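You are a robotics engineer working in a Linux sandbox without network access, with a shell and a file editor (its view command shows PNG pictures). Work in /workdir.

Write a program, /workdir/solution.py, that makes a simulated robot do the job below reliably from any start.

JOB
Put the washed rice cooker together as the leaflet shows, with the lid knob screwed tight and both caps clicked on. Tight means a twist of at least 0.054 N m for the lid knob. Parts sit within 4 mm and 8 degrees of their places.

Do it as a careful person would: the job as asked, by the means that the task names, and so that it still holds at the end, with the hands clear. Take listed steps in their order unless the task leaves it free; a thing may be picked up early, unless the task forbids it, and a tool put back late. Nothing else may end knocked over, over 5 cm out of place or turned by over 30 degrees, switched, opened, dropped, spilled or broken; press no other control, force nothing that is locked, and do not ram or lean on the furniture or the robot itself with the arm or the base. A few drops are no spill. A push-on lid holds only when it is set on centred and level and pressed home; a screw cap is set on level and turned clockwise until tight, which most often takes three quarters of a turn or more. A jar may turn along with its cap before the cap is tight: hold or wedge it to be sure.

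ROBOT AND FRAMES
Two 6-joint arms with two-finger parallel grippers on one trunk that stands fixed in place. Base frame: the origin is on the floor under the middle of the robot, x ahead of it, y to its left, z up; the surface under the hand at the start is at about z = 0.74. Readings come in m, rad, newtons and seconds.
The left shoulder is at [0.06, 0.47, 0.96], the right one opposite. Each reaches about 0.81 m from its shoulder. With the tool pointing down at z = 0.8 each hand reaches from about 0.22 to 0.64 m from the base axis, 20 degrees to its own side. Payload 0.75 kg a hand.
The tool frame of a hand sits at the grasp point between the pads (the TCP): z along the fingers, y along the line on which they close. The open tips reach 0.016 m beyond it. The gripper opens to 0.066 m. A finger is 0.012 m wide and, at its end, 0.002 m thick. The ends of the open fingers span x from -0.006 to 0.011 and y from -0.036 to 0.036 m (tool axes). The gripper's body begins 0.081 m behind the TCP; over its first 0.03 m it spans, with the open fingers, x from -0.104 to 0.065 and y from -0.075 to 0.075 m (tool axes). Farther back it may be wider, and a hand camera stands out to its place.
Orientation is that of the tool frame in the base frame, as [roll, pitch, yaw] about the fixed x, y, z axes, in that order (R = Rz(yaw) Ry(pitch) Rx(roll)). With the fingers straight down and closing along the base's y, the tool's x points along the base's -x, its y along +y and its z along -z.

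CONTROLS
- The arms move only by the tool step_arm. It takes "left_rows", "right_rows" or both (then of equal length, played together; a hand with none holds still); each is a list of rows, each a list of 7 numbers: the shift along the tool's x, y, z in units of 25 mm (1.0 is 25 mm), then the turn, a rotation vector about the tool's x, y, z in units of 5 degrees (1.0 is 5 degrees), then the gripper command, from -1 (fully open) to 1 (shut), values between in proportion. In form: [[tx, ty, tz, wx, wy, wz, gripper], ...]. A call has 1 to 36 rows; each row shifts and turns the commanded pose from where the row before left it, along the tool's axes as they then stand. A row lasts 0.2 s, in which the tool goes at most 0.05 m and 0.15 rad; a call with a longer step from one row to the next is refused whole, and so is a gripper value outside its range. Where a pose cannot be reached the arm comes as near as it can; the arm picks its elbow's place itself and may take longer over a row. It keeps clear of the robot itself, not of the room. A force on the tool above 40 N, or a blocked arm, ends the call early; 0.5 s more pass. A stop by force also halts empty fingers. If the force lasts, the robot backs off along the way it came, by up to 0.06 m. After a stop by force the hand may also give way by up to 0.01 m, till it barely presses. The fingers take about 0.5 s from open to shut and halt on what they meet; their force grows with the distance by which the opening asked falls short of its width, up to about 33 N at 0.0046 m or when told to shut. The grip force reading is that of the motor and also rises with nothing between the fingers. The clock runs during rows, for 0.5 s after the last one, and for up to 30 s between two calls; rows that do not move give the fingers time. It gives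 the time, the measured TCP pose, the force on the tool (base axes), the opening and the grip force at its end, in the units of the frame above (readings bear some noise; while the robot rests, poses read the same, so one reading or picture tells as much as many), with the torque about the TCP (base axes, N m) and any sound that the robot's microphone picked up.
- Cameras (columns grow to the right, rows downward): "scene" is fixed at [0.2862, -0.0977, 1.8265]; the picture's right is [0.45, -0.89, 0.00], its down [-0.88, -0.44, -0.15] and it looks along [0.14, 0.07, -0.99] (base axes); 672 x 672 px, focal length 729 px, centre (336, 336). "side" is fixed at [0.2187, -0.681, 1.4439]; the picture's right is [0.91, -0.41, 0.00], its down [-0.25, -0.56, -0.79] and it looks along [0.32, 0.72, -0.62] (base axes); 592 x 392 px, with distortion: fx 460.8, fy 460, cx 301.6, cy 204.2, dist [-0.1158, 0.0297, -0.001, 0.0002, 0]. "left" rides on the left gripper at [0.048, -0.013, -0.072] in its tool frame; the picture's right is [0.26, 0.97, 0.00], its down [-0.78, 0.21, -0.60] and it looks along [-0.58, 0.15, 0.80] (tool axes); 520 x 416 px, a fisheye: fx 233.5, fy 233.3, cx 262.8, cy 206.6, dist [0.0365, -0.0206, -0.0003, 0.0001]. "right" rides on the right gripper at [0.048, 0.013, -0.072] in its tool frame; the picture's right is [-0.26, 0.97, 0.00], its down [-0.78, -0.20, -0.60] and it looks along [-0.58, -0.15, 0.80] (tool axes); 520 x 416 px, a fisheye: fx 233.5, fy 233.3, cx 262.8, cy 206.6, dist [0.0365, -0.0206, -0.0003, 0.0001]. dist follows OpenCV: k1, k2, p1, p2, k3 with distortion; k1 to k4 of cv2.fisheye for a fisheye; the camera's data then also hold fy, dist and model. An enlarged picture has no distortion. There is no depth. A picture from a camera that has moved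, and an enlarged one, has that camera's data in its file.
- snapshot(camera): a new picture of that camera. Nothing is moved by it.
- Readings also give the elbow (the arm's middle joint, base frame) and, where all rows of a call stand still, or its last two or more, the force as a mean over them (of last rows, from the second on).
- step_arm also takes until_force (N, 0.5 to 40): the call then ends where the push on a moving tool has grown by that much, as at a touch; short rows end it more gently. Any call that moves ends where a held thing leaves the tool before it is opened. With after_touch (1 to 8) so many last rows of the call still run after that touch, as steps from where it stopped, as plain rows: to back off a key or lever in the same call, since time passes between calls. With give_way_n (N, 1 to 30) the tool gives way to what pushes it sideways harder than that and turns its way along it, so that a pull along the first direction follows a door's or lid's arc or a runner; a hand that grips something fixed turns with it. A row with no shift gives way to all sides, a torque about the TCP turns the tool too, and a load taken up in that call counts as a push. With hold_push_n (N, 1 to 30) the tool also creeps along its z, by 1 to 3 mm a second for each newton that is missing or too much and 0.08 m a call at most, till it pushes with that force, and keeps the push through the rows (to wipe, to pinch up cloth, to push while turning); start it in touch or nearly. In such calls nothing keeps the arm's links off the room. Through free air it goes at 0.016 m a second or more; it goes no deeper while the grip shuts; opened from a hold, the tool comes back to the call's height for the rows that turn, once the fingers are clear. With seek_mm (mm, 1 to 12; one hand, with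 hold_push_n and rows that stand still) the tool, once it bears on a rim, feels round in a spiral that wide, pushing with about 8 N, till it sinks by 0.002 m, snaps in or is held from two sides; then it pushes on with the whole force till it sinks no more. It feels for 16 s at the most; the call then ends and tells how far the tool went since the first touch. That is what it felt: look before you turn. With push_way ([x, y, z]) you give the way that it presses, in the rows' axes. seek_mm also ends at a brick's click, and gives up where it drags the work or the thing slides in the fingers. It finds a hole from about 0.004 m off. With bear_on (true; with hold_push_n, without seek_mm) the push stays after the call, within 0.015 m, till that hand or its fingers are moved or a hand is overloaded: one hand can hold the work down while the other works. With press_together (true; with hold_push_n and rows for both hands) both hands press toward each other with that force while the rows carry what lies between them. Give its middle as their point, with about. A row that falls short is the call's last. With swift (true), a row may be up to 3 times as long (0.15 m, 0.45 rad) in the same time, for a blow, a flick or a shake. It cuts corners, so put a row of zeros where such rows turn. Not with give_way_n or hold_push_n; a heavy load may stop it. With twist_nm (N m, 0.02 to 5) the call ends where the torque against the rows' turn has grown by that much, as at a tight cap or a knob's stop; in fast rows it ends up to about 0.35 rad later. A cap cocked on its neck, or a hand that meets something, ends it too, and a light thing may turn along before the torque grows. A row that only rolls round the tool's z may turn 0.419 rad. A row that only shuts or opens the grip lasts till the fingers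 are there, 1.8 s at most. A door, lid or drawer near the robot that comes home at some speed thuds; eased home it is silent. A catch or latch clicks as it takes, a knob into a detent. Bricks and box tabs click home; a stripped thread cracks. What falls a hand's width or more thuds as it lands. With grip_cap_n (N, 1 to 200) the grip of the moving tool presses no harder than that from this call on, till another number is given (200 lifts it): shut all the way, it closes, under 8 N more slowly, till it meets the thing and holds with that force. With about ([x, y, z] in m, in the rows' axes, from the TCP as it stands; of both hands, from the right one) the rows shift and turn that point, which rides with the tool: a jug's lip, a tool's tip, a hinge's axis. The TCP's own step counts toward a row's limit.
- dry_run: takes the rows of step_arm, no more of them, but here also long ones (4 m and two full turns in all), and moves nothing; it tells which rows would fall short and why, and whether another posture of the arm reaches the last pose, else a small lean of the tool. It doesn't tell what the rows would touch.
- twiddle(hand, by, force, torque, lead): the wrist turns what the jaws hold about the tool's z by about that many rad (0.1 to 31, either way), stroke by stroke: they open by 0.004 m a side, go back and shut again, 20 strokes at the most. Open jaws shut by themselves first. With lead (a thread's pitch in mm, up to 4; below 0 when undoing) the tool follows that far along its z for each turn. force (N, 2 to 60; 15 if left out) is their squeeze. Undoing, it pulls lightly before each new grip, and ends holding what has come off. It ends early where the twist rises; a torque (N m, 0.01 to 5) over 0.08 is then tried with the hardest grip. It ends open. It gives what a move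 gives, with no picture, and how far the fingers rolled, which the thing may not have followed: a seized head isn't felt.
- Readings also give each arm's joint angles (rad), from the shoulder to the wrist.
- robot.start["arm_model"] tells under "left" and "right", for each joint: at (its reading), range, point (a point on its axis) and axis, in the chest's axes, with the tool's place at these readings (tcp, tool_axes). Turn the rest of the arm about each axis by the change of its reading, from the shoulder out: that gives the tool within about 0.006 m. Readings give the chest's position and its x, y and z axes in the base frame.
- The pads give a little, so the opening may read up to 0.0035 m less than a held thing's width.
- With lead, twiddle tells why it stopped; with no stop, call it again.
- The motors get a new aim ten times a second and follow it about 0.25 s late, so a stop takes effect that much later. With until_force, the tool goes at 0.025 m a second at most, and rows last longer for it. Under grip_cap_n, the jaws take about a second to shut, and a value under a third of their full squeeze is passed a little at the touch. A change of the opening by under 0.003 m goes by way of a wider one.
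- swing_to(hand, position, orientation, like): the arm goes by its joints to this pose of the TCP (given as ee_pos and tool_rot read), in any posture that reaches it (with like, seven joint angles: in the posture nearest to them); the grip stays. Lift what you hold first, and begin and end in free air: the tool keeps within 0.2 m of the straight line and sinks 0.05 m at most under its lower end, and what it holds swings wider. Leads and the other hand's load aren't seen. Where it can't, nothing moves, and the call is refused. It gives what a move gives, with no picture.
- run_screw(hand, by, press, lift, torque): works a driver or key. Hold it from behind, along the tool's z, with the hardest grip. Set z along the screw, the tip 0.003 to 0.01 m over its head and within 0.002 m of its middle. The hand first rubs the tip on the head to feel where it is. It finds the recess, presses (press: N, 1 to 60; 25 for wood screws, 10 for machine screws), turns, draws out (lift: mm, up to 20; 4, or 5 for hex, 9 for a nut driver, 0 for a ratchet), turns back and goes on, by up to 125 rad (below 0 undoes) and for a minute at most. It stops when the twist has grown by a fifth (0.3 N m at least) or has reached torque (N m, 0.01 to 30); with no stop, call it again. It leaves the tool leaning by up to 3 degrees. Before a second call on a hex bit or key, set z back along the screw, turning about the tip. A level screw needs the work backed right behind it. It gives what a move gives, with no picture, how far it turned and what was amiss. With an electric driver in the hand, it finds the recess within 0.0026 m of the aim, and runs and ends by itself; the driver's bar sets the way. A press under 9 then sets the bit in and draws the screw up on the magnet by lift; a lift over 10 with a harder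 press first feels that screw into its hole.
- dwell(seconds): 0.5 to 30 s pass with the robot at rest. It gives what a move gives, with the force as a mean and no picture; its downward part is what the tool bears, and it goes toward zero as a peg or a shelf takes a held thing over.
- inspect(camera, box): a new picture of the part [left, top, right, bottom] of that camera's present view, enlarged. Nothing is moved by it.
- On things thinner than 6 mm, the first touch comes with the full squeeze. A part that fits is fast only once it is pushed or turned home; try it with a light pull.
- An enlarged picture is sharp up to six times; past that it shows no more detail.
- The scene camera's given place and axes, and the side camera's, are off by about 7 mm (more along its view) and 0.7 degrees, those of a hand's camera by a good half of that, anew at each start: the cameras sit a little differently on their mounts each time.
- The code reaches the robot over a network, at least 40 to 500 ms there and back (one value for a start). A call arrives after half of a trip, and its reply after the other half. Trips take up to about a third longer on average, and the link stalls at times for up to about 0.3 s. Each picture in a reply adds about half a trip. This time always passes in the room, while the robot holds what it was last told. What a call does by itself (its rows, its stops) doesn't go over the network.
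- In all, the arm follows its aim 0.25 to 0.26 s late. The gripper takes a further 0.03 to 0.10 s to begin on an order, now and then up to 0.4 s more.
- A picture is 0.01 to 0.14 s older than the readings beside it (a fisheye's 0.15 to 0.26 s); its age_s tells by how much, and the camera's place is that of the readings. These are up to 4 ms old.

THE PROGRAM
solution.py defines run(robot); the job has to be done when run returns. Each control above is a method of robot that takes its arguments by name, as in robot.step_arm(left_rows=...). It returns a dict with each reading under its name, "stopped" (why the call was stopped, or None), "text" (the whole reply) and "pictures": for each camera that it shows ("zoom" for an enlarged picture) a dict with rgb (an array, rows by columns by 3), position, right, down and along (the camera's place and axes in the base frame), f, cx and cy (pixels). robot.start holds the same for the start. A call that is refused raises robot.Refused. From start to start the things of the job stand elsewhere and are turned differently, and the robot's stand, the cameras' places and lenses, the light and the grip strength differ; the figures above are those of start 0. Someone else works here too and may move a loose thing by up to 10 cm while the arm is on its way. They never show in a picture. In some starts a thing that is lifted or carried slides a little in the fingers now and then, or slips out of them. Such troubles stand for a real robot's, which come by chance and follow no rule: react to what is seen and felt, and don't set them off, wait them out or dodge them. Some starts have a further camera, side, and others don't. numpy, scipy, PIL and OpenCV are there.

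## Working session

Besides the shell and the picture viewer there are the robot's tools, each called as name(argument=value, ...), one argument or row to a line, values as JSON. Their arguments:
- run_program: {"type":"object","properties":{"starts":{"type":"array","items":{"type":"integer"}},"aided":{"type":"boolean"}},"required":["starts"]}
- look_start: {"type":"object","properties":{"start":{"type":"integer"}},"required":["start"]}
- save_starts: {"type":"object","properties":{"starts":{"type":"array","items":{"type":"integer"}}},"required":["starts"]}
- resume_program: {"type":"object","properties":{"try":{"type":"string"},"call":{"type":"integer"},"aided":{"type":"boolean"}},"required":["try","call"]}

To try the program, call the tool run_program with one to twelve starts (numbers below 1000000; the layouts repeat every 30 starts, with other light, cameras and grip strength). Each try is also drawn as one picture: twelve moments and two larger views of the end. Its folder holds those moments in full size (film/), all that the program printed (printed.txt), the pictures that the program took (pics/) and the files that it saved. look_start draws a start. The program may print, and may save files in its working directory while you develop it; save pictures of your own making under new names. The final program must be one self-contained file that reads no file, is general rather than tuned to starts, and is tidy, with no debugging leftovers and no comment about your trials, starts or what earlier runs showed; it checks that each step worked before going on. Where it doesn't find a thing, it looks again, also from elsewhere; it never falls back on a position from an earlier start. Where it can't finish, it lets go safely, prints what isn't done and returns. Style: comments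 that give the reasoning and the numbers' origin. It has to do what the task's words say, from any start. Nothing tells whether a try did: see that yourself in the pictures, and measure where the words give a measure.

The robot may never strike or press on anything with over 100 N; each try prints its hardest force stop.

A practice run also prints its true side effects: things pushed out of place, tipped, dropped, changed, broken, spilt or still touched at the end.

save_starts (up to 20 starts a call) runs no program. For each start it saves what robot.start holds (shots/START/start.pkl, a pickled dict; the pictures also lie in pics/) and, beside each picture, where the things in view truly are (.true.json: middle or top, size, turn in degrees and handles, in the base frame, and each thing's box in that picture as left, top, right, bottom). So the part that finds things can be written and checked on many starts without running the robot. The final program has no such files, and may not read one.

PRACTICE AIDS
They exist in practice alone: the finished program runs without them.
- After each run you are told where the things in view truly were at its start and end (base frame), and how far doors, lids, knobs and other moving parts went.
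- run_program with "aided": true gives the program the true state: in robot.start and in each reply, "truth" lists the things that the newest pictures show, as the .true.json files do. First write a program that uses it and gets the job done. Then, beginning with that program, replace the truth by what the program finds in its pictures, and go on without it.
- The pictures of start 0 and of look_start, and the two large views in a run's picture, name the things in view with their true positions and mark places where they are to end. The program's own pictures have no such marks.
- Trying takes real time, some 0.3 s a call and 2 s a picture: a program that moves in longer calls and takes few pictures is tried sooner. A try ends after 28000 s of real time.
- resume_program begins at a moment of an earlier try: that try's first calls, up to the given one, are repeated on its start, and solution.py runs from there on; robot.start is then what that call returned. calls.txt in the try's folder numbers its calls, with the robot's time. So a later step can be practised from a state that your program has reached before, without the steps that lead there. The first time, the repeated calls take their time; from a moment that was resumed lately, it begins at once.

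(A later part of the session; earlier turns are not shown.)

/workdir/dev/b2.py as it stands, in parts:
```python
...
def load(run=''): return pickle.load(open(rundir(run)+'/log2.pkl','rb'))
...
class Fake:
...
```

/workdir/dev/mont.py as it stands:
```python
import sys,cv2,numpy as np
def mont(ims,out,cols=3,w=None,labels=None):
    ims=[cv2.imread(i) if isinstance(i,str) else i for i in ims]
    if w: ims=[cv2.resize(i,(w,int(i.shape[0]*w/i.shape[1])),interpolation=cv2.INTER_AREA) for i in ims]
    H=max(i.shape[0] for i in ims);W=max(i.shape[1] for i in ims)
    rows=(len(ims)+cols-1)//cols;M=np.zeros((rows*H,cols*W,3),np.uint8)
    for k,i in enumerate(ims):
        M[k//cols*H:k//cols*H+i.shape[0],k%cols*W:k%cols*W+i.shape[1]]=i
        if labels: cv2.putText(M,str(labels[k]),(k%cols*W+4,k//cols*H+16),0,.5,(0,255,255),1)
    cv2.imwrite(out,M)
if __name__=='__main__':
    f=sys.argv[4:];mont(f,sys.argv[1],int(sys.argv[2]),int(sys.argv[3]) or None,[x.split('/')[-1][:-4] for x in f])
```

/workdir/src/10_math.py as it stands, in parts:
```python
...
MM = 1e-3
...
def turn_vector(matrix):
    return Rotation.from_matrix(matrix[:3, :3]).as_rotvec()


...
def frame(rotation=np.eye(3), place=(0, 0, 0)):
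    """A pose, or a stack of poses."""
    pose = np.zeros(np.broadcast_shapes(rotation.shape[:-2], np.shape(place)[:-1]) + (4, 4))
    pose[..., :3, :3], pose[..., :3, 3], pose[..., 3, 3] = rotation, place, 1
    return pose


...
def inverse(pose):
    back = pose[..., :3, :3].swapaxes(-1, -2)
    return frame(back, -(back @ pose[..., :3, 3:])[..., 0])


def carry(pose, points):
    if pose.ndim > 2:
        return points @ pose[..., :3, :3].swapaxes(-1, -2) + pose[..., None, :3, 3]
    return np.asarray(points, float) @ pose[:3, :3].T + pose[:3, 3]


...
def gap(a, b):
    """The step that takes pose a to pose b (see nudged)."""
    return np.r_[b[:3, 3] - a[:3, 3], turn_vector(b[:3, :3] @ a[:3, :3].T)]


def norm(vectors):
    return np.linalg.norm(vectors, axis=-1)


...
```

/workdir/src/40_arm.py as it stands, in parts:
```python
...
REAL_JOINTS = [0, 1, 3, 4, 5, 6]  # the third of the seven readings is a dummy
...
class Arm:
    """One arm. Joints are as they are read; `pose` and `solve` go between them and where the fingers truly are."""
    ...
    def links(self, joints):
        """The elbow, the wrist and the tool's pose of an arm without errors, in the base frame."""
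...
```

```bash
cd /workdir && cat > dev/slack.py <<'E'
exec(open('/workdir/dev/b2.py').read())
# slack.py RUN a b thing : true centre of the held thing in the read tool frame (world axes)
ref=None
for e in load(sys.argv[1]):
    if int(sys.argv[2])<=e['n']<=int(sys.argv[3]):
        if e['kind']=='view': print(e['n'],'view',e['creep']*1e3 if 'creep' in e else '');continue
        r=e['reply'];T={t['name']:t for t in r.get('truth') or []}
        h='left' if 'left_rows' in e['args'] else 'right'
        if sys.argv[4] not in T: continue
        R=Rotation.from_euler('xyz',r[h+'_tool_rot']).as_matrix();d=(np.array(T[sys.argv[4]]['centre'])-r[h+'_ee_pos'])*1e3
        print(e['n'],e['tag'],len(e['args'][h+'_rows']),np.array(r[h+'_ee_pos'])*1e3,'true',np.array(T[sys.argv[4]]['centre'])*1e3,'d',d,'q',(np.array(r[h+'_joint angles'])[[0,1,3,4,5,6]]*1e3).astype(int),r[h+'_contact_force'])
E
python3 dev/slack.py 027_start6 57 69 "switch cap"; python3 dev/slack.py 027_start2 55 70 "switch cap"; python3 dev/slack.py 027_start20 410 432 "vent cap"; python3 dev/slack.py 027_start20 477 498 "vent cap"
```

```text
57 pick 8 [ 369.5 -111.1  799.9] true [ 376. -114.  792.] d [ 6.5 -2.9 -7.9] q [ 1223  1073   801  -616   937 -2023] [4.7, -12.0, -4.0]
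58 put 15 [412.2 103.5 845.2] true [419. 103. 838.] d [ 6.8 -0.5 -7.2] q [ 1004   510  1735  -876   714 -1583] [0.1, -1.8, 2.6]
59 put 4 [412.6 104.2 837.8] true [420. 103. 830.] d [ 7.4 -1.2 -7.8] q [ 1004   525  1744  -904   696 -1560] [1.6, -1.7, 3.1]
60 put 3 [411.6 105.  832.7] true [419. 104. 825.] d [ 7.4 -1.  -7.7] q [ 1002   534  1744  -901   695 -1559] [-2.1, 2.0, 1.8]
61 put 3 [411.6 105.3 830.9] true [418. 104. 823.] d [ 6.4 -1.3 -7.9] q [ 1002   538  1744  -901   695 -1559] [-3.5, 4.7, 1.9]
62 view [ 1.  -1.9  0.5]
63 view [ 1.  -2.   0.5]
64 put 3 [413.5 102.3 824.6] true [420. 102. 817.] d [ 6.5 -0.3 -7.6] q [ 1000   562  1723  -885   695 -1567] [-3.3, 4.7, 2.2]
65 put 3 [413.8 103.  822.9] true [420. 102. 815.] d [ 6.2 -1.  -7.9] q [ 1000   565  1721  -887   695 -1566] [-2.8, 4.1, 3.0]
66 put 3 [413.7 102.9 819.5] true [421. 102. 812.] d [ 7.3 -0.9 -7.5] q [ 1000   574  1717  -887   695 -1557] [-4.6, 5.2, 1.6]
67 put 3 [413.8 102.5 818.2] true [421. 102. 810.] d [ 7.2 -0.5 -8.2] q [  998   578  1717  -888   689 -1555] [-1.5, 1.7, 2.6]
68 put 3 [413.9 102.3 817.7] true [421. 101. 810.] d [ 7.1 -1.3 -7.7] q [  998   578  1717  -888   688 -1564] [-2.2, 3.0, 4.5]
69 put 3 [413.9 102.1 817.2] true [421. 101. 810.] d [ 7.1 -1.1 -7.2] q [  997   578  1716  -881   688 -1567] [-3.8, 4.5, 5.0]
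55 pick 8 [357.   79.8 801.6] true [356.  82. 788.] d [ -1.    2.2 -13.6] q [1033  670 1482 -339  998 1634] [-1.0, 1.0, -4.2]
56 put 9 [469.5  51.1 852.2] true [469.  53. 839.] d [ -0.5   1.9 -13.2] q [ 874  836  979 -246 1180  963] [-3.5, 4.8, 0.8]
57 put 4 [472.9  50.4 845.1] true [472.  52. 832.] d [ -0.9   1.6 -13.1] q [ 867  846  983 -241 1154  953] [2.0, -2.0, 3.3]
58 put 3 [471.9  53.2 839.1] true [471.  55. 826.] d [ -0.9   1.8 -13.1] q [ 869  848 1004 -251 1141  962] [2.6, -1.8, 2.6]
59 put 3 [471.2  52.  837.4] true [470.  54. 824.] d [ -1.2   2.  -13.4] q [ 871  848 1008 -250 1129  965] [2.2, -3.0, 1.9]
60 view [-0.1  0.1 -0.1]
61 view [-0.1  0.1 -0.1]
62 put 4 [468.9  52.9 827.6] true [468.  55. 814.] d [ -0.9   2.1 -13.6] q [ 880  850 1044 -278 1094  990] [2.1, -2.2, 2.4]
63 put 3 [468.2  52.  824.5] true [468.  54. 811.] d [ -0.2   2.  -13.5] q [ 880  850 1054 -278 1077  993] [2.3, -2.8, 1.8]
64 put 3 [468.   52.2 824. ] true [467.  54. 811.] d [ -1.    1.8 -13. ] q [ 880  850 1056 -278 1077  993] [0.8, -1.3, 1.9]
65 put 3 [469.5  53.4 823.2] true [469.  55. 810.] d [ -0.5   1.6 -13.2] q [ 880  850 1059 -288 1073 1000] [-0.4, 1.4, 3.1]
66 put 3 [469.5  53.3 823.2] true [469.  55. 810.] d [ -0.5   1.7 -13.2] q [ 880  850 1058 -290 1073 1000] [-3.6, 4.3, 2.6]
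67 put 3 [468.7  52.4 820.8] true [468.  55. 808.] d [ -0.7   2.6 -12.8] q [ 880  860 1047 -283 1082 1000] [-5.6, 8.0, 0.3]
68 put 3 [469.2  51.9 819.5] true [469.  54. 806.] d [ -0.2   2.1 -13.5] q [ 880  862 1047 -283 1075 1000] [0.7, -0.9, 1.6]
69 put 3 [469.2  51.6 815.8] true [468.  54. 803.] d [ -1.2   2.4 -12.8] q [ 880  869 1047 -283 1072 1000] [0.2, 1.5, 1.6]
70 put 3 [469.3  51.3 815.6] true [469.  53. 803.] d [ -0.3   1.7 -12.6] q [ 880  869 1047 -283 1068  993] [0.4, 0.7, 1.5]
410 pick 2 [393.8 107.3 762.6] true [395. 100. 757.] d [ 1.2 -7.3 -5.6] q [ 586  785 1541  803  956 1084] [-3.1, 1.9, 2.7]
411 pick 7 [393.3 107.9 791.8] true [395. 101. 787.] d [ 1.7 -6.9 -4.8] q [ 586  717 1553  773  993 1141] [4.2, -3.3, -3.9]
412 put 36 [ 556.5   77.3 1038.8] true [ 565.   79. 1027.] d [  8.5   1.7 -11.8] q [  810   824   475  -468  1415 -2276] [-9.1, 11.9, -5.4]
413 put 7 [591.6  52.6 947. ] true [602.  54. 936.] d [ 10.4   1.4 -11. ] q [  806  1112   246  -508  1340 -2346] [-2.6, 2.4, -0.7]
414 put 3 [592.5  51.1 941.5] true [603.  52. 931.] d [ 10.5   0.9 -10.5] q [  808  1134   218  -511  1344 -2342] [-1.3, 1.5, 1.4]
415 put 3 [591.6  50.5 938. ] true [602.  51. 927.] d [ 10.4   0.5 -11. ] q [  808  1140   216  -508  1346 -2351] [-1.5, 2.0, 1.1]
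416 put 3 [591.7  49.9 936.7] true [603.  51. 926.] d [ 11.3   1.1 -10.7] q [  808  1147   209  -508  1344 -2342] [-0.9, 0.2, 0.6]
417 view [-2.1 -0.7 -0.9]
418 view [-2.1 -0.7 -0.9]
419 put 4 [591.7  48.  928.5] true [602.  49. 918.] d [ 10.3   1.  -10.5] q [  806  1157   208  -492  1337 -2400] [-0.1, 0.2, 1.6]
420 put 3 [592.6  47.7 919.2] true [602.  49. 908.] d [  9.4   1.3 -11.2] q [  805  1140   274  -492  1297 -2386] [5.0, -6.2, 5.3]
421 put 3 [591.3  49.7 920.5] true [601.  52. 909.] d [  9.7   2.3 -11.5] q [  805  1140   267  -492  1314 -2388] [2.0, -2.1, 0.3]
422 put 3 [591.7  50.  925.4] true [602.  51. 914.] d [ 10.3   1.  -11.4] q [  803  1138   255  -489  1321 -2384] [-3.6, 4.2, -0.2]
423 put 3 [592.8  49.4 919.1] true [602.  51. 908.] d [  9.2   1.6 -11.1] q [  805  1143   267  -499  1306 -2391] [3.3, -3.6, 5.8]
424 put 3 [593.1  49.2 919.1] true [602.  51. 908.] d [  8.9   1.8 -11.1] q [  805  1136   283  -499  1297 -2381] [3.5, -5.9, 5.1]
425 put 3 [591.2  49.9 921.4] true [600.  52. 910.] d [  8.8   2.1 -11.4] q [  803  1134   272  -485  1312 -2379] [-4.6, 4.3, 0.6]
426 put 3 [591.4  49.2 924.9] true [601.  50. 914.] d [  9.6   0.8 -10.9] q [  803  1147   237  -482  1328 -2402] [-2.1, 1.9, 2.4]
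427 put 3 [593.3  48.  919. ] true [603.  49. 908.] d [  9.7   1.  -11. ] q [  803  1157   241  -489  1312 -2398] [3.6, -4.2, 4.8]
428 put 3 [592.2  50.8 919.2] true [602.  52. 908.] d [  9.8   1.2 -11.2] q [  805  1150   251  -503  1321 -2382] [2.9, -2.8, 5.1]
429 put 3 [592.4  49.7 919.4] true [602.  51. 908.] d [  9.6   1.3 -11.4] q [  806  1150   253  -501  1316 -2375] [-3.4, 4.4, 1.4]
430 put 4 [591.   48.6 922.3] true [601.  49. 911.] d [ 10.    0.4 -11.3] q [  806  1155   229  -489  1330 -2393] [-1.4, 0.8, 0.5]
431 put 3 [592.5  47.3 919.1] true [602.  49. 908.] d [  9.5   1.7 -11.1] q [  810  1145   271  -511  1297 -2381] [5.1, -5.3, 4.7]
432 put 3 [591.9  48.2 919.2] true [601.  50. 908.] d [  9.1   1.8 -11.2] q [  806  1141   271  -494  1304 -2384] [0.0, -1.0, 1.8]
477 pick 2 [388.6  89.6 774.4] true [395. 102. 757.] d [  6.4  12.4 -17.4] q [ 1216   895  1571 -1300  1161  2358] [-2.1, 6.5, 3.2]
478 pick 8 [389.1  87.4 807.3] true [395.  99. 790.] d [  5.9  11.6 -17.3] q [ 1216   812  1595 -1279  1169  2307] [2.5, -7.2, -4.7]
479 put 33 [597.1  58.3 937.7] true [603.  56. 933.] d [ 5.9 -2.3 -4.7] q [  428  1045   569   967  1187 -1400] [-10.9, 5.7, 0.2]
480 put 3 [599.4  56.2 930.3] true [605.  54. 926.] d [ 5.6 -2.2 -4.3] q [  429  1070   548   970  1180 -1408] [-13.1, 6.7, 0.4]
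481 put 3 [599.1  55.5 927.9] true [605.  53. 923.] d [ 5.9 -2.5 -4.9] q [  429  1068   560   981  1173 -1422] [5.8, -2.5, 2.1]
482 view [-0.9 -0.6  0.7]
483 view [-0.9 -0.6  0.6]
484 put 4 [596.9  61.4 921.8] true [602.  59. 917.] d [ 5.1 -2.4 -4.8] q [  421  1068   574   974  1192 -1457] [-0.9, -0.8, 0.5]
485 put 3 [595.2  61.8 918.5] true [601.  60. 914.] d [ 5.8 -1.8 -4.5] q [  421  1075   567   970  1204 -1454] [-7.0, 4.1, 1.1]
486 put 3 [596.7  61.4 915. ] true [602.  59. 910.] d [ 5.3 -2.4 -5. ] q [  421  1089   552   969  1206 -1450] [-14.9, 6.1, -0.6]
487 put 3 [597.3  61.4 912.8] true [602.  59. 908.] d [ 4.7 -2.4 -4.8] q [  421  1100   538   965  1210 -1440] [2.2, -0.3, 3.1]
488 put 3 [597.3  61.3 912.8] true [602.  59. 908.] d [ 4.7 -2.3 -4.8] q [  421  1100   536   969  1210 -1445] [-9.6, 3.8, 4.0]
489 put 3 [597.4  60.6 912.6] true [603.  58. 908.] d [ 5.6 -2.6 -4.6] q [  419  1110   522   979  1216 -1443] [-13.5, 5.7, 4.6]
490 put 3 [596.4  60.6 912.3] true [602.  59. 908.] d [ 5.6 -1.6 -4.3] q [  417  1110   525   984  1220 -1454] [3.6, -1.4, 8.6]
491 put 3 [596.6  60.4 912.4] true [602.  59. 908.] d [ 5.4 -1.4 -4.4] q [  419  1112   517   972  1223 -1442] [-12.9, 5.6, 6.2]
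492 put 3 [596.5  60.6 912.6] true [602.  59. 908.] d [ 5.5 -1.6 -4.6] q [  421  1121   494   960  1236 -1431] [-12.3, 3.7, 4.9]
493 put 3 [596.7  60.5 912.2] true [602.  59. 908.] d [ 5.3 -1.5 -4.2] q [  419  1121   503   970  1230 -1431] [6.1, -2.9, 11.3]
494 put 3 [596.7  60.9 912.1] true [602.  59. 908.] d [ 5.3 -1.9 -4.1] q [  421  1124   485   949  1239 -1415] [-10.4, 4.6, 7.1]
495 put 3 [596.7  61.  912. ] true [602.  59. 908.] d [ 5.3 -2.  -4. ] q [  421  1126   482   951  1241 -1428] [4.0, -1.5, 6.9]
496 put 3 [597.1  61.1 911.8] true [602.  59. 907.] d [ 4.9 -2.1 -4.8] q [  419  1119   504   967  1229 -1424] [0.3, 0.0, 10.2]
497 put 4 [597.1  61.2 912. ] true [602.  59. 907.] d [ 4.9 -2.2 -5. ] q [  419  1119   501   963  1230 -1419] [3.5, -1.5, 5.8]
498 put 2 [597.7  63.4 908.6] true [603.  61. 904.] d [ 5.3 -2.4 -4.6] q [  419  1122   496   941  1234 -1408] [1.8, -1.4, 1.8]
```

```bash
cd /workdir && cat > /tmp/q.py <<'E'
exec(open('/workdir/dev/b2.py').read())
for s in (6,20,2,4):
    out=[];last=None
    for e in load(f'027_start{s}'):
        if e['kind']=='step_arm': last=e
        if e['kind']=='view' and 'creep' in e and e['n']<(240 if s!=20 else 600):
            out.append(f"{e['n']}{e['cam'][0]}:{(e['tool'][:3,:3].T@e['creep']*1e3).round(1)}")
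    print(s,' '.join(out))
E
python3 /tmp/q.py; cat runs/027_start6/pics/*062*.json | head -50; ls runs/027_start6/pics | head -60 | tail -20
```

```text
6 7l:[0.1 0.5 0.3] 9l:[0.1 0.5 0.3] 10l:[-0.1  0.4  0.3] 11l:[-0.3  0.7  0.3] 13l:[0.9 1.8 0.5] 14l:[0.9 1.9 0.4] 16l:[-0.3  1.4 -0.1] 17l:[-0.4  1.4 -0.1] 19l:[1.6 0.6 0.3] 20l:[1.5 0.5 0.4] 22l:[ 1.5 -0.1  0.4] 23l:[1.7 0.  0.5] 27r:[ 0.4  1.9 -0.6] 29r:[ 0.4  1.8 -0.5] 30r:[ 0.3  1.8 -0.6] 31r:[ 0.3  1.8 -0.6] 33r:[-3.4 -0.  -1.2] 34r:[-3.7 -0.2 -0.9] 37r:[-3.1  2.1 -1.1] 38r:[-2.8  2.4 -1.1] 40r:[ 1.2  1.7 -0.9] 41r:[ 1.2  1.6 -0.8] 43r:[ 1.1  1.7 -1.2] 44r:[ 1.1  1.7 -1.1] 48l:[1.  1.5 0.3] 62l:[1.1 1.9 0.2] 63l:[1.1 2.  0.2] 97l:[ 1.1  1.8 -0. ] 99l:[ 0.3 -0.3  0.2] 111l:[-0.1 -0.   0. ] 112l:[-0.1 -0.   0.1] 128l:[ 0.6 -0.1  0.3] 140l:[-0.5  1.4  0.1] 151l:[-0.1  1.6  0. ] 152l:[-0.1  1.6  0.1] 163l:[-0.2  1.8 -0.1] 174l:[-0.1  1.7  0.1] 175l:[-0.1  1.7  0.2] 187l:[-0.5  1.6 -0.3] 200l:[1.2 0.  0.3] 201l:[1.2 0.  0.4] 213l:[-0.4  1.6 -0.4] 224l:[1.3 0.1 0.2] 225l:[1.3 0.2 0.2] 239l:[-0.2  1.7  0.3]
20 7l:[-0.1 -0.2 -0.4] 9l:[-0.3 -0.7 -0.3] 10l:[-0.3 -0.7 -0.3] 11l:[-0.3 -0.7 -0.3] 13l:[ 0.3  1.1 -1.2] 14l:[ 0.3  1.  -1.3] 16l:[-0.8 -0.2  0.1] 17l:[-0.7 -0.2  0.1] 19l:[ 0.3  0.3 -1.1] 20l:[ 0.4  0.4 -1.1] 22l:[-2.4 -0.3 -0.8] 23l:[-2.5 -0.2 -0.8] 27r:[-0.9 -0.2  0.2] 29r:[-0.9 -0.1  0.1] 30r:[-0.9 -0.1  0.1] 31r:[-0.9 -0.1 -0. ] 33r:[ 0.5 -3.3  0.3] 34r:[ 0.3 -3.6  0.7] 37r:[-1.  -2.8  0.3] 38r:[-0.9 -2.8  0.4] 40r:[-1.2 -0.4  0.6] 41r:[-1.2 -0.5  0.7] 43r:[-0.1  0.7 -0.3] 44r:[ 0.1  0.6 -0.2] 48l:[ 0.3  0.2 -0.6] 63l:[ 0.2  0.2 -0.6] 64l:[ 0.3  0.2 -0.5] 75l:[ 0.3 -0.1 -0.7] 86l:[-1.1 -0.8 -0. ] 96l:[-1.3 -0.5  0.1] 97l:[-1.4 -0.5  0.2] 110l:[-1.2 -0.9  0. ] 112l:[0.1 0.7 0.7] 124l:[ 0.1  1.3 -0.5] 125l:[ 0.2  1.4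 -0.4] 151l:[ 0.   1.1 -0.4] 153l:[-1.2 -0.9  0.1] 154l:[-1.1 -0.9  0.1] 165l:[-0.2 -0.7 -0.4] 166l:[-0.2 -0.7 -0.4] 181l:[-0.4 -0.5 -0.3] 182l:[-0.5 -0.5 -0.4] 185r:[ 1.3 -0.1 -1. ] 186r:[ 1.3 -0.1 -1. ] 200r:[-0.1  0.   0.4] 201r:[-0.1  0.   0.5] 215r:[-0.5  0.2  0.3] 216r:[-0.5  0.2  0.3] 218r:[ 1.5 -0.4 -1.1] 231r:[0.  0.2 0.8] 232r:[0.2 0.2 1. ] 244r:[-0.1  0.1  0.2] 373l:[-0.5  1.2  0.2] 388l:[-2.   0.8 -0.7] 389l:[-2.   0.8 -0.7] 405l:[-0.3  1.2 -0.1] 417l:[-2.2  0.6 -0.6] 418l:[-2.2  0.6 -0.6] 458l:[-2.4  0.9 -1.1] 459l:[-2.4  0.9 -1.1] 472l:[ 0.5  0.4 -1.4] 482l:[-0.9 -0.9  0.1] 483l:[-0.8 -0.9  0.1] 500l:[-0.8 -0.7 -0.1]
2 7l:[-0.8  0.6  0.1] 9l:[-0.8  0.4  0.1] 10l:[-0.8  0.4  0.1] 11l:[-0.8  0.4  0.1] 13l:[-0.2  1.7  0.4] 14l:[-0.1  1.6  0.3] 16l:[ 0.4  0.5 -0.4] 17l:[ 0.6  0.5 -0.3] 19l:[-0.8  1.3  0.4] 20l:[-0.6  1.3  0.6] 22l:[-0.6  0.7  0.6] 23l:[-0.6  0.6  0.6] 27r:[-0.5  1.  -0.6] 29r:[-0.4  0.7 -0.6] 30r:[-0.4  0.7 -0.7] 31r:[-0.5  0.8 -0.5] 33r:[-2.  -1.8 -0.9] 34r:[-2.1 -1.9 -0.9] 37r:[-3.1 -0.8 -0.8] 38r:[-3.1 -0.8 -0.8] 40r:[-0.6  0.9 -0.4] 41r:[-0.6  0.9 -0.4] 43r:[-0.   0.7 -1.5] 44r:[ 0.   0.7 -1.5] 48l:[ 0.4  0.5 -0.3] 60l:[0.1 0.1 0.1] 61l:[0.1 0.1 0.1] 73l:[-0.   0.5 -0.2] 83l:[-0.8  1.5  0.4] 92l:[-1.2  1.   0.5] 93l:[-1.3  1.   0.5] 105l:[-1.2  1.5  0.5] 107l:[-1.2  1.  -0.1] 120l:[-1.1  1.4  0. ] 121l:[-1.1  1.4  0. ] 148l:[-1.3  1.5  0. ] 150l:[-0.8  1.   0.4] 151l:[-0.8  1.   0.4] 162l:[-0.7  0.4  0.3] 163l:[-0.6  0.3  0.4] 178l:[-0.6  0.5  0.5] 179l:[-0.7  0.5  0.4] 182r:[-0.8  0.9 -0.3] 183r:[-0.8  0.9 -0.3] 196r:[-0.2  0.5 -1. ] 197r:[-0.1  0.5 -1. ] 207r:[-0.2  1.1 -0.9] 208r:[-0.2  1.1 -0.9] 211l:[-0.9  0.9  0.6] 223l:[-0.6  0.7  0.1] 224l:[-0.6  0.7  0.1] 235l:[-0.6  0.3 -0.3]
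4 7l:[ 0.7  0.3 -0.1] 9l:[ 0.5  0.5 -0.3] 10l:[ 0.4  0.5 -0.3] 11l:[ 0.1  0.3 -0.4] 13l:[-0.2 -1.4 -0.6] 14l:[-0.2 -1.5 -0.6] 16l:[0.5 0.3 0.5] 17l:[0.7 0.4 0.7] 19l:[ 1.8 -0.8 -0.6] 20l:[ 1.8 -0.8 -0.5] 22l:[ 1.7 -0.1 -0.9] 23l:[ 1.8 -0.2 -0.9] 27r:[ 1.6 -0.5 -0.3] 29r:[ 1.7 -0.9 -0.3] 30r:[ 1.7 -0.9 -0.2] 31r:[ 1.8 -0.8 -0.1] 33r:[ 2.7 -0.1 -1.1] 34r:[ 2.6 -0.3 -1.2] 36r:[1.9 1.4 0.8] 37r:[1.7 1.5 1.1] 39r:[ 0.2  2.6 -0.5] 40r:[ 0.2  2.7 -0.5] 42r:[ 3.   0.2 -0.7] 43r:[ 3.2  0.3 -0.6] 47r:[ 2.1 -0.5 -0.4] 58r:[0.3 0.1 0.1] 59r:[0.3 0.1 0.2] 68r:[ 0.3  0.  -0.1] 79l:[ 1.8  0.2 -0.1] 89l:[ 1.6 -0.1 -0. ] 90l:[ 1.6 -0.  -0.1] 105l:[ 1.1  0.2 -0.5] 107l:[0.3 0.4 0.1] 121l:[ 1.8 -0.4 -0.1] 122l:[ 1.8 -0.6  0.2] 141l:[ 1.5 -0.4 -0.6] 143l:[0.2 0.3 0.1] 144l:[0.4 0.4 0.2] 156l:[ 1.   0.1 -0.1] 157l:[1.  0.1 0.1] 171l:[ 0.6  0.4 -0.3] 172l:[ 0.5  0.5 -0.4] 175r:[ 2.  -0.4 -0.4] 176r:[ 1.9 -0.4 -0.4] 186r:[ 2.2 -0.5 -0.4] 187r:[ 2.4 -0.5 -0.1] 200r:[ 2.2 -0.6 -0.5] 202r:[0.5 0.2 0.4] 214r:[ 1.7 -0.7 -0.4] 215r:[ 1.7 -0.7 -0.3] 227r:[ 1.5 -0.6 -0.3]
037_right.json
037_right.png
038_zoom.json
038_zoom.png
041_right.json
041_right.png
042_zoom.json
042_zoom.png
046_right.json
046_right.png
047_zoom.json
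047_zoom.png
050_right.json
050_right.png
051_zoom.json
051_zoom.png
053_right.json
053_right.png
054_zoom.json
054_zoom.pngcat: 'runs/027_start6/pics/*062*.json': No such file or directory
```

```bash
cd /workdir && cat > /tmp/q.py <<'E'
exec(open('/workdir/dev/b2.py').read())
for s in (6,4):
    d=f'runs/027_start{s}';S=pickle.load(open(d+'/start.pkl','rb'))
    js=sorted(glob.glob(d+'/pics/*.json'));js=[j for j in js if 'left' in j or 'right' in j]
    L=load(f'027_start{s}');last={};V=[]
    for e in L:
        if e['kind']=='step_arm': last=e['reply']
        if e['kind']=='view' and e['cam']!='scene' and e['lens']['fisheye']: V.append((e,last))
    print(len(js),len(V),js[:3]);
    if s==6: print(open(js[3]).read()[:700])
    js=js[len(js)-len(V):]
    for j,(e,r) in list(zip(js,V))[:16]:
        p=json.load(open(j));h=e['cam'];p=p.get('camera',p) if isinstance(p.get('camera'),dict) else p
        R=Rotation.from_euler('xyz',r[h+'_tool_rot']).as_matrix();T=frame(R,r[h+'_ee_pos'])
        C=frame(np.column_stack([p['right'],p['down'],p['along']]),p['position']);rel=inverse(T)@C
        err=R.T@e['tool'][:3,:3]
        c=np.array([48,-13 if h=='left' else 13,-72])
        print(e['n'],h,'rel',rel[:3,3]*1e3,(turn_vector(rel)*1e3),'model rot err',turn_vector(err)*1e3,'lever',err@c-c)
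E
python3 /tmp/q.py
```

```text
25 23 ['runs/027_start6/pics/000_left.json', 'runs/027_start6/pics/000_right.json', 'runs/027_start6/pics/012_left.json']
{"position": [0.5834, 0.3652, 0.9776], "right": [0.9747, -0.2152, 0.0602], "down": [-0.0782, -0.0761, 0.994], "along": [-0.2093, -0.9736, -0.091], "f": 233.5, "cx": 262.8, "cy": 206.6, "fy": 233.3, "dist": [0.0365, -0.0206, -0.0003, 0.0001], "model": "fisheye", "age_s": 0.212}
10 left rel [ 47.5 -13.2 -71.4] [-545.1 -420.3 1264. ] model rot err [3.3 0.  5.8] lever [ 0.1  0.5 -0. ]
13 left rel [ 48.5 -11.9 -71.2] [-543.7 -419.5 1265.6] model rot err [-38.9 -15.7 -55.2] lever [ 0.2 -5.4  1.4]
16 left rel [ 47.3 -12.3 -71.8] [-547.1 -419.6 1264.2] model rot err [  8.4   4.6 -79.3] lever [-1.5 -3.1 -0.3]
19 left rel [ 49.1 -13.1 -71.4] [-544.3 -416.9 1265.3] model rot err [  2.    3.4 -79.9] lever [-1.4 -3.6 -0.2]
22 left rel [ 49.1 -13.8 -71.3] [-542.2 -419.4 1264.1] model rot err [ -1.4  -2.  -78.9] lever [-1.  -3.8  0.1]
30 right rel [ 50.5  13.4 -72.1] [-447.7 -583.8 1758.5] model rot err [3.3 0.  5.8] lever [-0.1  0.5  0. ]
33 right rel [ 46.7  11.6 -72.7] [-450.2 -581.  1760.1] model rot err [-13.7  23.7 -45.5] lever [-1.2 -3.2 -1.3]
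37 right rel [ 47.1  13.7 -72.6] [-448.4 -581.5 1760. ] model rot err [ 10.1  28.7 -42.8] lever [-1.6 -1.3 -1.2]
40 right rel [ 51.3  13.3 -72.4] [-445.6 -581.2 1758.4] model rot err [ 30.3  -4.2 -38.1] lever [0.8 0.3 0.6]
43 right rel [ 51.2  13.2 -72.7] [-445.5 -583.7 1757.8] model rot err [-16.5 -20.4 -43.7] lever [ 2.  -3.3  0.8]
63 left rel [ 48.7 -11.7 -71.5] [-544.  -416.5 1265.6] model rot err [  3.4   1.2 -80.3] lever [-1.3 -3.6 -0.1]
112 left rel [ 47.5 -13.7 -71.6] [-543.4 -420.2 1264.1] model rot err [  0.7   1.  -80.6] lever [-1.3 -3.8 -0.1]
152 left rel [ 47.4 -12.1 -71.6] [-544.9 -420.2 1265.7] model rot err [  1.1   1.1 -80.6] lever [-1.3 -3.7 -0.1]
175 left rel [ 47.5 -11.9 -71.5] [-544.4 -418.9 1265.6] model rot err [  1.1   1.1 -80.6] lever [-1.3 -3.7 -0.1]
201 left rel [ 48.8 -13.6 -71.3] [-541.9 -417.9 1265.2] model rot err [  3.3   1.  -80.1] lever [-1.3 -3.6 -0.1]
225 left rel [ 48.9 -13.5 -71.5] [-543.3 -417.3 1266.4] model rot err [  3.3   0.9 -80.1] lever [-1.3 -3.6 -0.1]
21 19 ['runs/027_start4/pics/000_left.json', 'runs/027_start4/pics/000_right.json', 'runs/027_start4/pics/012_left.json']
10 left rel [ 48.1 -11.8 -72.1] [-545.6 -417.7 1263.1] model rot err [ -6.    0.1 -10.4] lever [-0.1 -0.9  0.1]
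13 left rel [ 47.6 -13.6 -72.4] [-540.5 -419.1 1262.5] model rot err [ -6.9 -72.2 -11.3] lever [ 4.9 -1.1  3.7]
16 left rel [ 48.2 -11.9 -71.3] [-544.8 -418.3 1263.3] model rot err [-46.  -72.   14.5] lever [ 5.2 -2.5  4.3]
19 left rel [ 49.6 -13.  -72.4] [-544.4 -417.5 1264.9] model rot err [78.5 49.5 -5.5] lever [-3.7  5.5 -3.1]
22 left rel [ 49.4 -12.3 -72.7] [-544.6 -418.  1264.4] model rot err [70.6 40.  32.1] lever [-2.6  6.7 -2.6]
30 right rel [ 48.7  10.9 -71.6] [-449.  -581.9 1757.1] model rot err [ -5.9  -0.  -10.4] lever [ 0.1 -0.9 -0.1]
33 right rel [ 49.7  11.7 -72.6] [-448.9 -579.6 1758.3] model rot err [-13.   25.2  17.7] lever [-2.1 -0.1 -1.4]
36 right rel [ 49.   13.2 -70.7] [-447.4 -582.  1758.1] model rot err [-4.1 28.1 11.3] lever [-2.2  0.2 -1.4]
39 right rel [ 47.2  14.4 -71.9] [-447.6 -581.8 1757.4] model rot err [ -5.2 -28.9  11.6] lever [1.9 0.2 1.3]
42 right rel [ 50.   12.  -72.2] [-448.  -582.1 1759.3] model rot err [-23.   10.1  -0.2] lever [-0.7 -1.7 -0.8]
59 right rel [ 47.3  11.9 -71.2] [-448.7 -582.2 1758. ] model rot err [31.1 -9.   4.2] lever [0.6 2.4 0.9]
90 left rel [ 49.3 -12.3 -71.9] [-544.1 -419.3 1263.7] model rot err [16.2 83.3 22.9] lever [-5.9  2.2 -3.9]
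122 left rel [ 49.6 -12.8 -71.6] [-543.4 -416.5 1263.4] model rot err [30.9 77.5 15.7] lever [-5.6  3.  -3.9]
144 left rel [ 48.1 -11.8 -71.6] [-543.8 -418.7 1263.6] model rot err [-54.6 -38.1  57.9] lever [ 3.5 -1.   2.6]
157 left rel [ 48.8 -12.1 -71.7] [-545.8 -416.  1263. ] model rot err [-60.4  56.1  28.5] lever [-3.7 -3.1 -1.7]
172 left rel [ 48.2 -11.7 -72.2] [-544.4 -418.3 1263.4] model rot err [-61.7  56.8  24.6] lever [-3.8 -3.4 -1.7]
```

```bash
cd /workdir && cat > /tmp/q.py <<'E'
exec(open('/workdir/dev/b2.py').read())
for s in (6,4):
    d=f'runs/027_start{s}';S=pickle.load(open(d+'/start.pkl','rb'));A={h:Arm(Fake(S),h) for h in('left','right')}
    js=sorted(glob.glob(d+'/pics/*.json'));js=[j for j in js if 'left' in j or 'right' in j]
    L=load(f'027_start{s}');last={};V=[]
    for e in L:
        if e['kind']=='step_arm': last=e['reply']
        if e['kind']=='view' and e['cam']!='scene' and e['lens']['fisheye']: V.append((e,last))
    js=js[len(js)-len(V):]
    for j,(e,r) in list(zip(js,V))[:16]:
        p=json.load(open(j));h=e['cam']
        R=Rotation.from_euler('xyz',r[h+'_tool_rot']).as_matrix();T=frame(R,r[h+'_ee_pos'])
        C=frame(np.column_stack([p['right'],p['down'],p['along']]),p['position'])
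        q=np.array(r[h+'_joint angles'])[REAL_JOINTS];F=A[h].links(q)[2]
        print(e['n'],h[0],'q',q.round(1),'ee-FK',gap(F,T)*1e3,'cam in FK',(inverse(F)@C)[:3,3]*1e3,'cam-FKcam world',(C[:3,3]-carry(F,np.array([48,-13 if h=='left' else 13,-72])*MM))*1e3)
E
python3 /tmp/q.py
```

```text
10 l q [ 0.6  0.1  1.8  0.   0.8 -0. ] ee-FK [-0.4 -0.1 -0.6 -0.3  1.6 -0.9] cam in FK [ 48.1 -13.4 -71.1] cam-FKcam world [ 0.1 -0.6 -0.8]
13 l q [ 0.1  0.7  1.1  0.8  1.5 -2.1] ee-FK [-0.1  0.   0.1 -1.5  0.3  0.3] cam in FK [ 48.5 -12.  -71.2] cam-FKcam world [ 1.  -0.7 -0.6]
16 l q [ 0.9  0.7  0.6 -0.4  1.7 -0.9] ee-FK [ 0.   0.4  0.5 -0.6  0.1  0.7] cam in FK [ 47.8 -12.2 -72.2] cam-FKcam world [ 0.6 -0.4  0.4]
19 l q [0.4 0.5 1.1 0.4 1.4 2.8] ee-FK [-0.4 -0.1  0.2  0.3 -0.1 -1.4] cam in FK [ 49.  -12.6 -71.6] cam-FKcam world [ 0.5 -1.   0. ]
22 l q [ 1.1  0.4  1.4 -0.6  1.3  2.1] ee-FK [-0.4  0.3  0.6 -0.5 -0.3 -0.3] cam in FK [ 48.8 -13.5 -71.9] cam-FKcam world [-0.1 -0.9 -0.3]
30 r q [ 0.9  0.8  0.7  0.   1.2 -0. ] ee-FK [-0.5  0.1 -0.3 -0.4  0.6 -0.5] cam in FK [ 50.8  13.9 -72. ] cam-FKcam world [-2.1 -1.4 -1.4]
33 r q [ 0.9  0.4  1.4 -0.1  0.6  2.8] ee-FK [-0.  -0.   0.4 -0.9  1.3  0.2] cam in FK [ 47.   11.8 -73. ] cam-FKcam world [-1.6 -0.9 -0.2]
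37 r q [ 0.9  0.5  1.3  0.   0.7 -2.7] ee-FK [-0.4 -0.1  0.3 -0.9 -0.4  0.5] cam in FK [ 46.9  13.5 -73. ] cam-FKcam world [-0.9 -1.2  0. ]
40 r q [ 0.6  0.6  1.3  0.8  0.8 -0.9] ee-FK [-0.3  0.2  1.   1.5 -0.6 -0.7] cam in FK [ 50.7  13.9 -72.8] cam-FKcam world [-2.1 -1.8 -1.2]
43 r q [ 1.2  0.5  1.3 -0.8  0.8  0.9] ee-FK [ 0.4 -0.6  0.6  2.4 -0.5 -0.3] cam in FK [ 51.   12.4 -72.9] cam-FKcam world [-1.6 -2.4 -1.4]
63 l q [ 1.   0.5  1.7 -0.9  0.7 -1.6] ee-FK [-0.4 -0.   0.1 -2.5  2.   0.9] cam in FK [ 48.5 -11.8 -71.8] cam-FKcam world [ 0.5 -1.2  0. ]
112 l q [ 0.9  0.6  1.5 -0.3  0.9  0.9] ee-FK [ 0.1 -0.1  0.7 -2.4 -1.5  0.9] cam in FK [ 47.3 -13.7 -72.2] cam-FKcam world [ 0.6 -0.7  0.4]
152 l q [ 0.5  0.7  1.1 -0.   1.3 -1.1] ee-FK [ 0.3  0.5  0.1 -0.1 -0.2  3.2] cam in FK [ 48.  -12.  -71.7] cam-FKcam world [ 1.  -0.1 -0.3]
175 l q [ 0.5  0.7  1.1 -0.   1.3 -1.1] ee-FK [-0.2  0.4  0.4 -0.8  0.3  0.9] cam in FK [ 48.  -12.2 -71.9] cam-FKcam world [ 0.8 -0.1 -0.1]
201 l q [0.4 0.6 1.4 0.4 1.  1.7] ee-FK [ 0.1  0.6  0.6  0.6 -0.5  1.7] cam in FK [ 48.5 -13.7 -72. ] cam-FKcam world [ 0.7 -0.5  0.2]
225 l q [0.4 0.6 1.4 0.4 1.1 1.7] ee-FK [ 0.6  0.5  0.4  1.  -2.4  2.7] cam in FK [ 48.5 -13.9 -72.1] cam-FKcam world [ 0.8 -0.5  0.3]
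10 l q [ 0.8  0.3  1.4  0.   0.9 -0. ] ee-FK [-0.5  0.1 -0.1 -1.2 -0.7 -0.7] cam in FK [ 48.7 -12.  -72.1] cam-FKcam world [ 0.3  1.2 -0.2]
13 l q [0.4 0.9 0.5 0.7 1.6 2.2] ee-FK [-0.1  0.4  0.5  1.6  0.5 -1.2] cam in FK [ 47.6 -13.4 -72.8] cam-FKcam world [0.5 0.8 0.3]
16 l q [ 1.3  0.8  0.8 -0.8  1.5  1.6] ee-FK [ 0.5  0.1  0.7 -0.6 -1.8  0.7] cam in FK [ 47.5 -12.  -71.3] cam-FKcam world [ 0.6  1.1 -0.1]
19 l q [ 0.4  0.8  0.6  0.6  1.5 -1.8] ee-FK [-0.4 -0.5  0.7 -1.5  0.3  0.7] cam in FK [ 48.8 -12.9 -72.6] cam-FKcam world [0.6 0.7 0.2]
22 l q [ 0.4  0.4  1.6  1.   0.9 -1.9] ee-FK [-0.1  0.1  0.7 -1.6  0.8  1.3] cam in FK [ 49.1 -12.4 -73.2] cam-FKcam world [0.7 1.6 0.2]
30 r q [ 0.8  0.3  1.4  0.   0.9 -0. ] ee-FK [-0.2 -0.3  0.6  0.4 -1.4 -0.5] cam in FK [ 48.9  10.9 -72.2] cam-FKcam world [ 0.9 -2.1 -0.2]
33 r q [ 0.3  0.9  0.6  0.8  1.6 -1.5] ee-FK [-0.7 -0.   0.4  1.1  1.2 -0.4] cam in FK [ 49.4  12.5 -72.6] cam-FKcam world [ 0.9 -1.2 -0.5]
36 r q [ 1.2  0.9  0.6 -0.7  1.6 -1.3] ee-FK [-0.  -0.8  0.1  0.5  1.  -0.5] cam in FK [ 49.5  13.8 -70.6] cam-FKcam world [ 1.4 -1.7 -0.5]
39 r q [0.7 0.8 0.6 0.1 1.5 2.5] ee-FK [ 0.2 -0.5  0.9 -0.9 -1.8 -1.6] cam in FK [ 47.1  14.6 -72.9] cam-FKcam world [ 1.3 -1.5  0.7]
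42 r q [ 0.4  0.3  1.7  1.   0.9 -1.9] ee-FK [ 0.1 -0.6  0.3  0.4 -0.6 -0.1] cam in FK [ 50.3  11.9 -72.7] cam-FKcam world [ 1.4 -2.1 -0.8]
59 r q [ 1.   0.9  0.9 -0.2  1.2  1. ] ee-FK [ 0.2 -1.1  0.4 -1.3 -1.2 -1.6] cam in FK [ 47.1  11.  -71.6] cam-FKcam world [ 1.  -2.  -0.3]
90 l q [ 0.6  0.8  1.   0.3  1.2 -1. ] ee-FK [ 0.2  0.1  0.4 -0.9 -0.4  1.9] cam in FK [ 49.3 -12.2 -72.2] cam-FKcam world [ 0.8  1.3 -0.2]
122 l q [ 0.8  0.7  0.8 -0.   1.3 -1.2] ee-FK [-0.4  0.   0.2 -1.7  2.5  2. ] cam in FK [ 49.5 -13.2 -71.7] cam-FKcam world [ 0.6  1.3 -0.4]
144 l q [ 0.8  0.3  2.1 -0.5  0.6  1.6] ee-FK [ 0.1  0.3  0.5 -0.1 -1.1  1.6] cam in FK [ 47.9 -11.6 -72. ] cam-FKcam world [-0.3  1.3 -0.1]
157 l q [ 0.8  0.8  0.7  0.1  1.1 -0. ] ee-FK [-0.  -0.3  0.7 -2.5 -0.9 -1.3] cam in FK [ 48.6 -12.2 -72.2] cam-FKcam world [ 0.1  1.  -0.1]
172 l q [ 0.8  0.9  0.7  0.1  1.2 -0. ] ee-FK [-0.  -0.   1.6 -2.5 -3.6  1.4] cam in FK [ 47.9 -12.  -73.4] cam-FKcam world [0.4 1.2 1.2]
```

```bash
cd /workdir && cat > /tmp/q.py <<'E'
exec(open('/workdir/dev/b2.py').read())
np.set_printoptions(precision=4)
d='runs/027_start6';js=sorted(glob.glob(d+'/pics/*.json'))
P=[(j,json.load(open(j))) for j in js]
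ax=lambda p:np.column_stack([p['right'],p['down'],p['along']])
k=0
for (j1,a),(j2,b) in zip(P,P[1:]):
    if 'left' in j1 and 'zoom' in j2 and norm(np.array(a['position'])-b['position'])<1e-3:
        R=ax(a).T@ax(b);print(j2[-14:],{x:b[x] for x in b if x not in('position','right','down','along')},'along',R[:,2],'right',R[:,0],'rotvec',turn_vector(R));k+=1
        if k>4:break
E
python3 /tmp/q.py; grep -n inspect runs/027_start6/calls.txt | head -5
```

```text
/013_zoom.json {'f': 416.1, 'cx': 338.5, 'cy': 565.8, 'age_s': 0.205} along [-0.0001  0.0002  1.    ] right [1.     0.0001 0.0002] rotvec [-0.0002 -0.0001  0.0002]
/017_zoom.json {'f': 467.5, 'cx': 310.4, 'cy': 567.4, 'age_s': 0.222} along [0. 0. 1.] right [1.     0.0003 0.    ] rotvec [-0.      0.      0.0003]
/021_zoom.json {'f': 453.1, 'cx': 323.2, 'cy': 540.4, 'age_s': 0.21} along [ 0. -0.  1.] right [ 1.0001  0.0001 -0.0001] rotvec [-0.0001  0.0001  0.0001]
/025_zoom.json {'f': 441.5, 'cx': 241.7, 'cy': 572.2, 'age_s': 0.221} along [0.0002 0.     0.9998] right [ 1.     -0.0001  0.    ] rotvec [-0.0001  0.0001 -0.0001]
/029_zoom.json {'f': 413.6, 'cx': 306.8, 'cy': 552.9, 'age_s': 0.205} along [-0.0001  0.      0.9999] right [1.     0.0004 0.    ] rotvec [-0.     -0.0001  0.0003]
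4:4 8.8 s inspect
7:7 14.4 s inspect
9:9 16.0 s inspect
11:11 17.1 s inspect
14:14 22.2 s inspect
```

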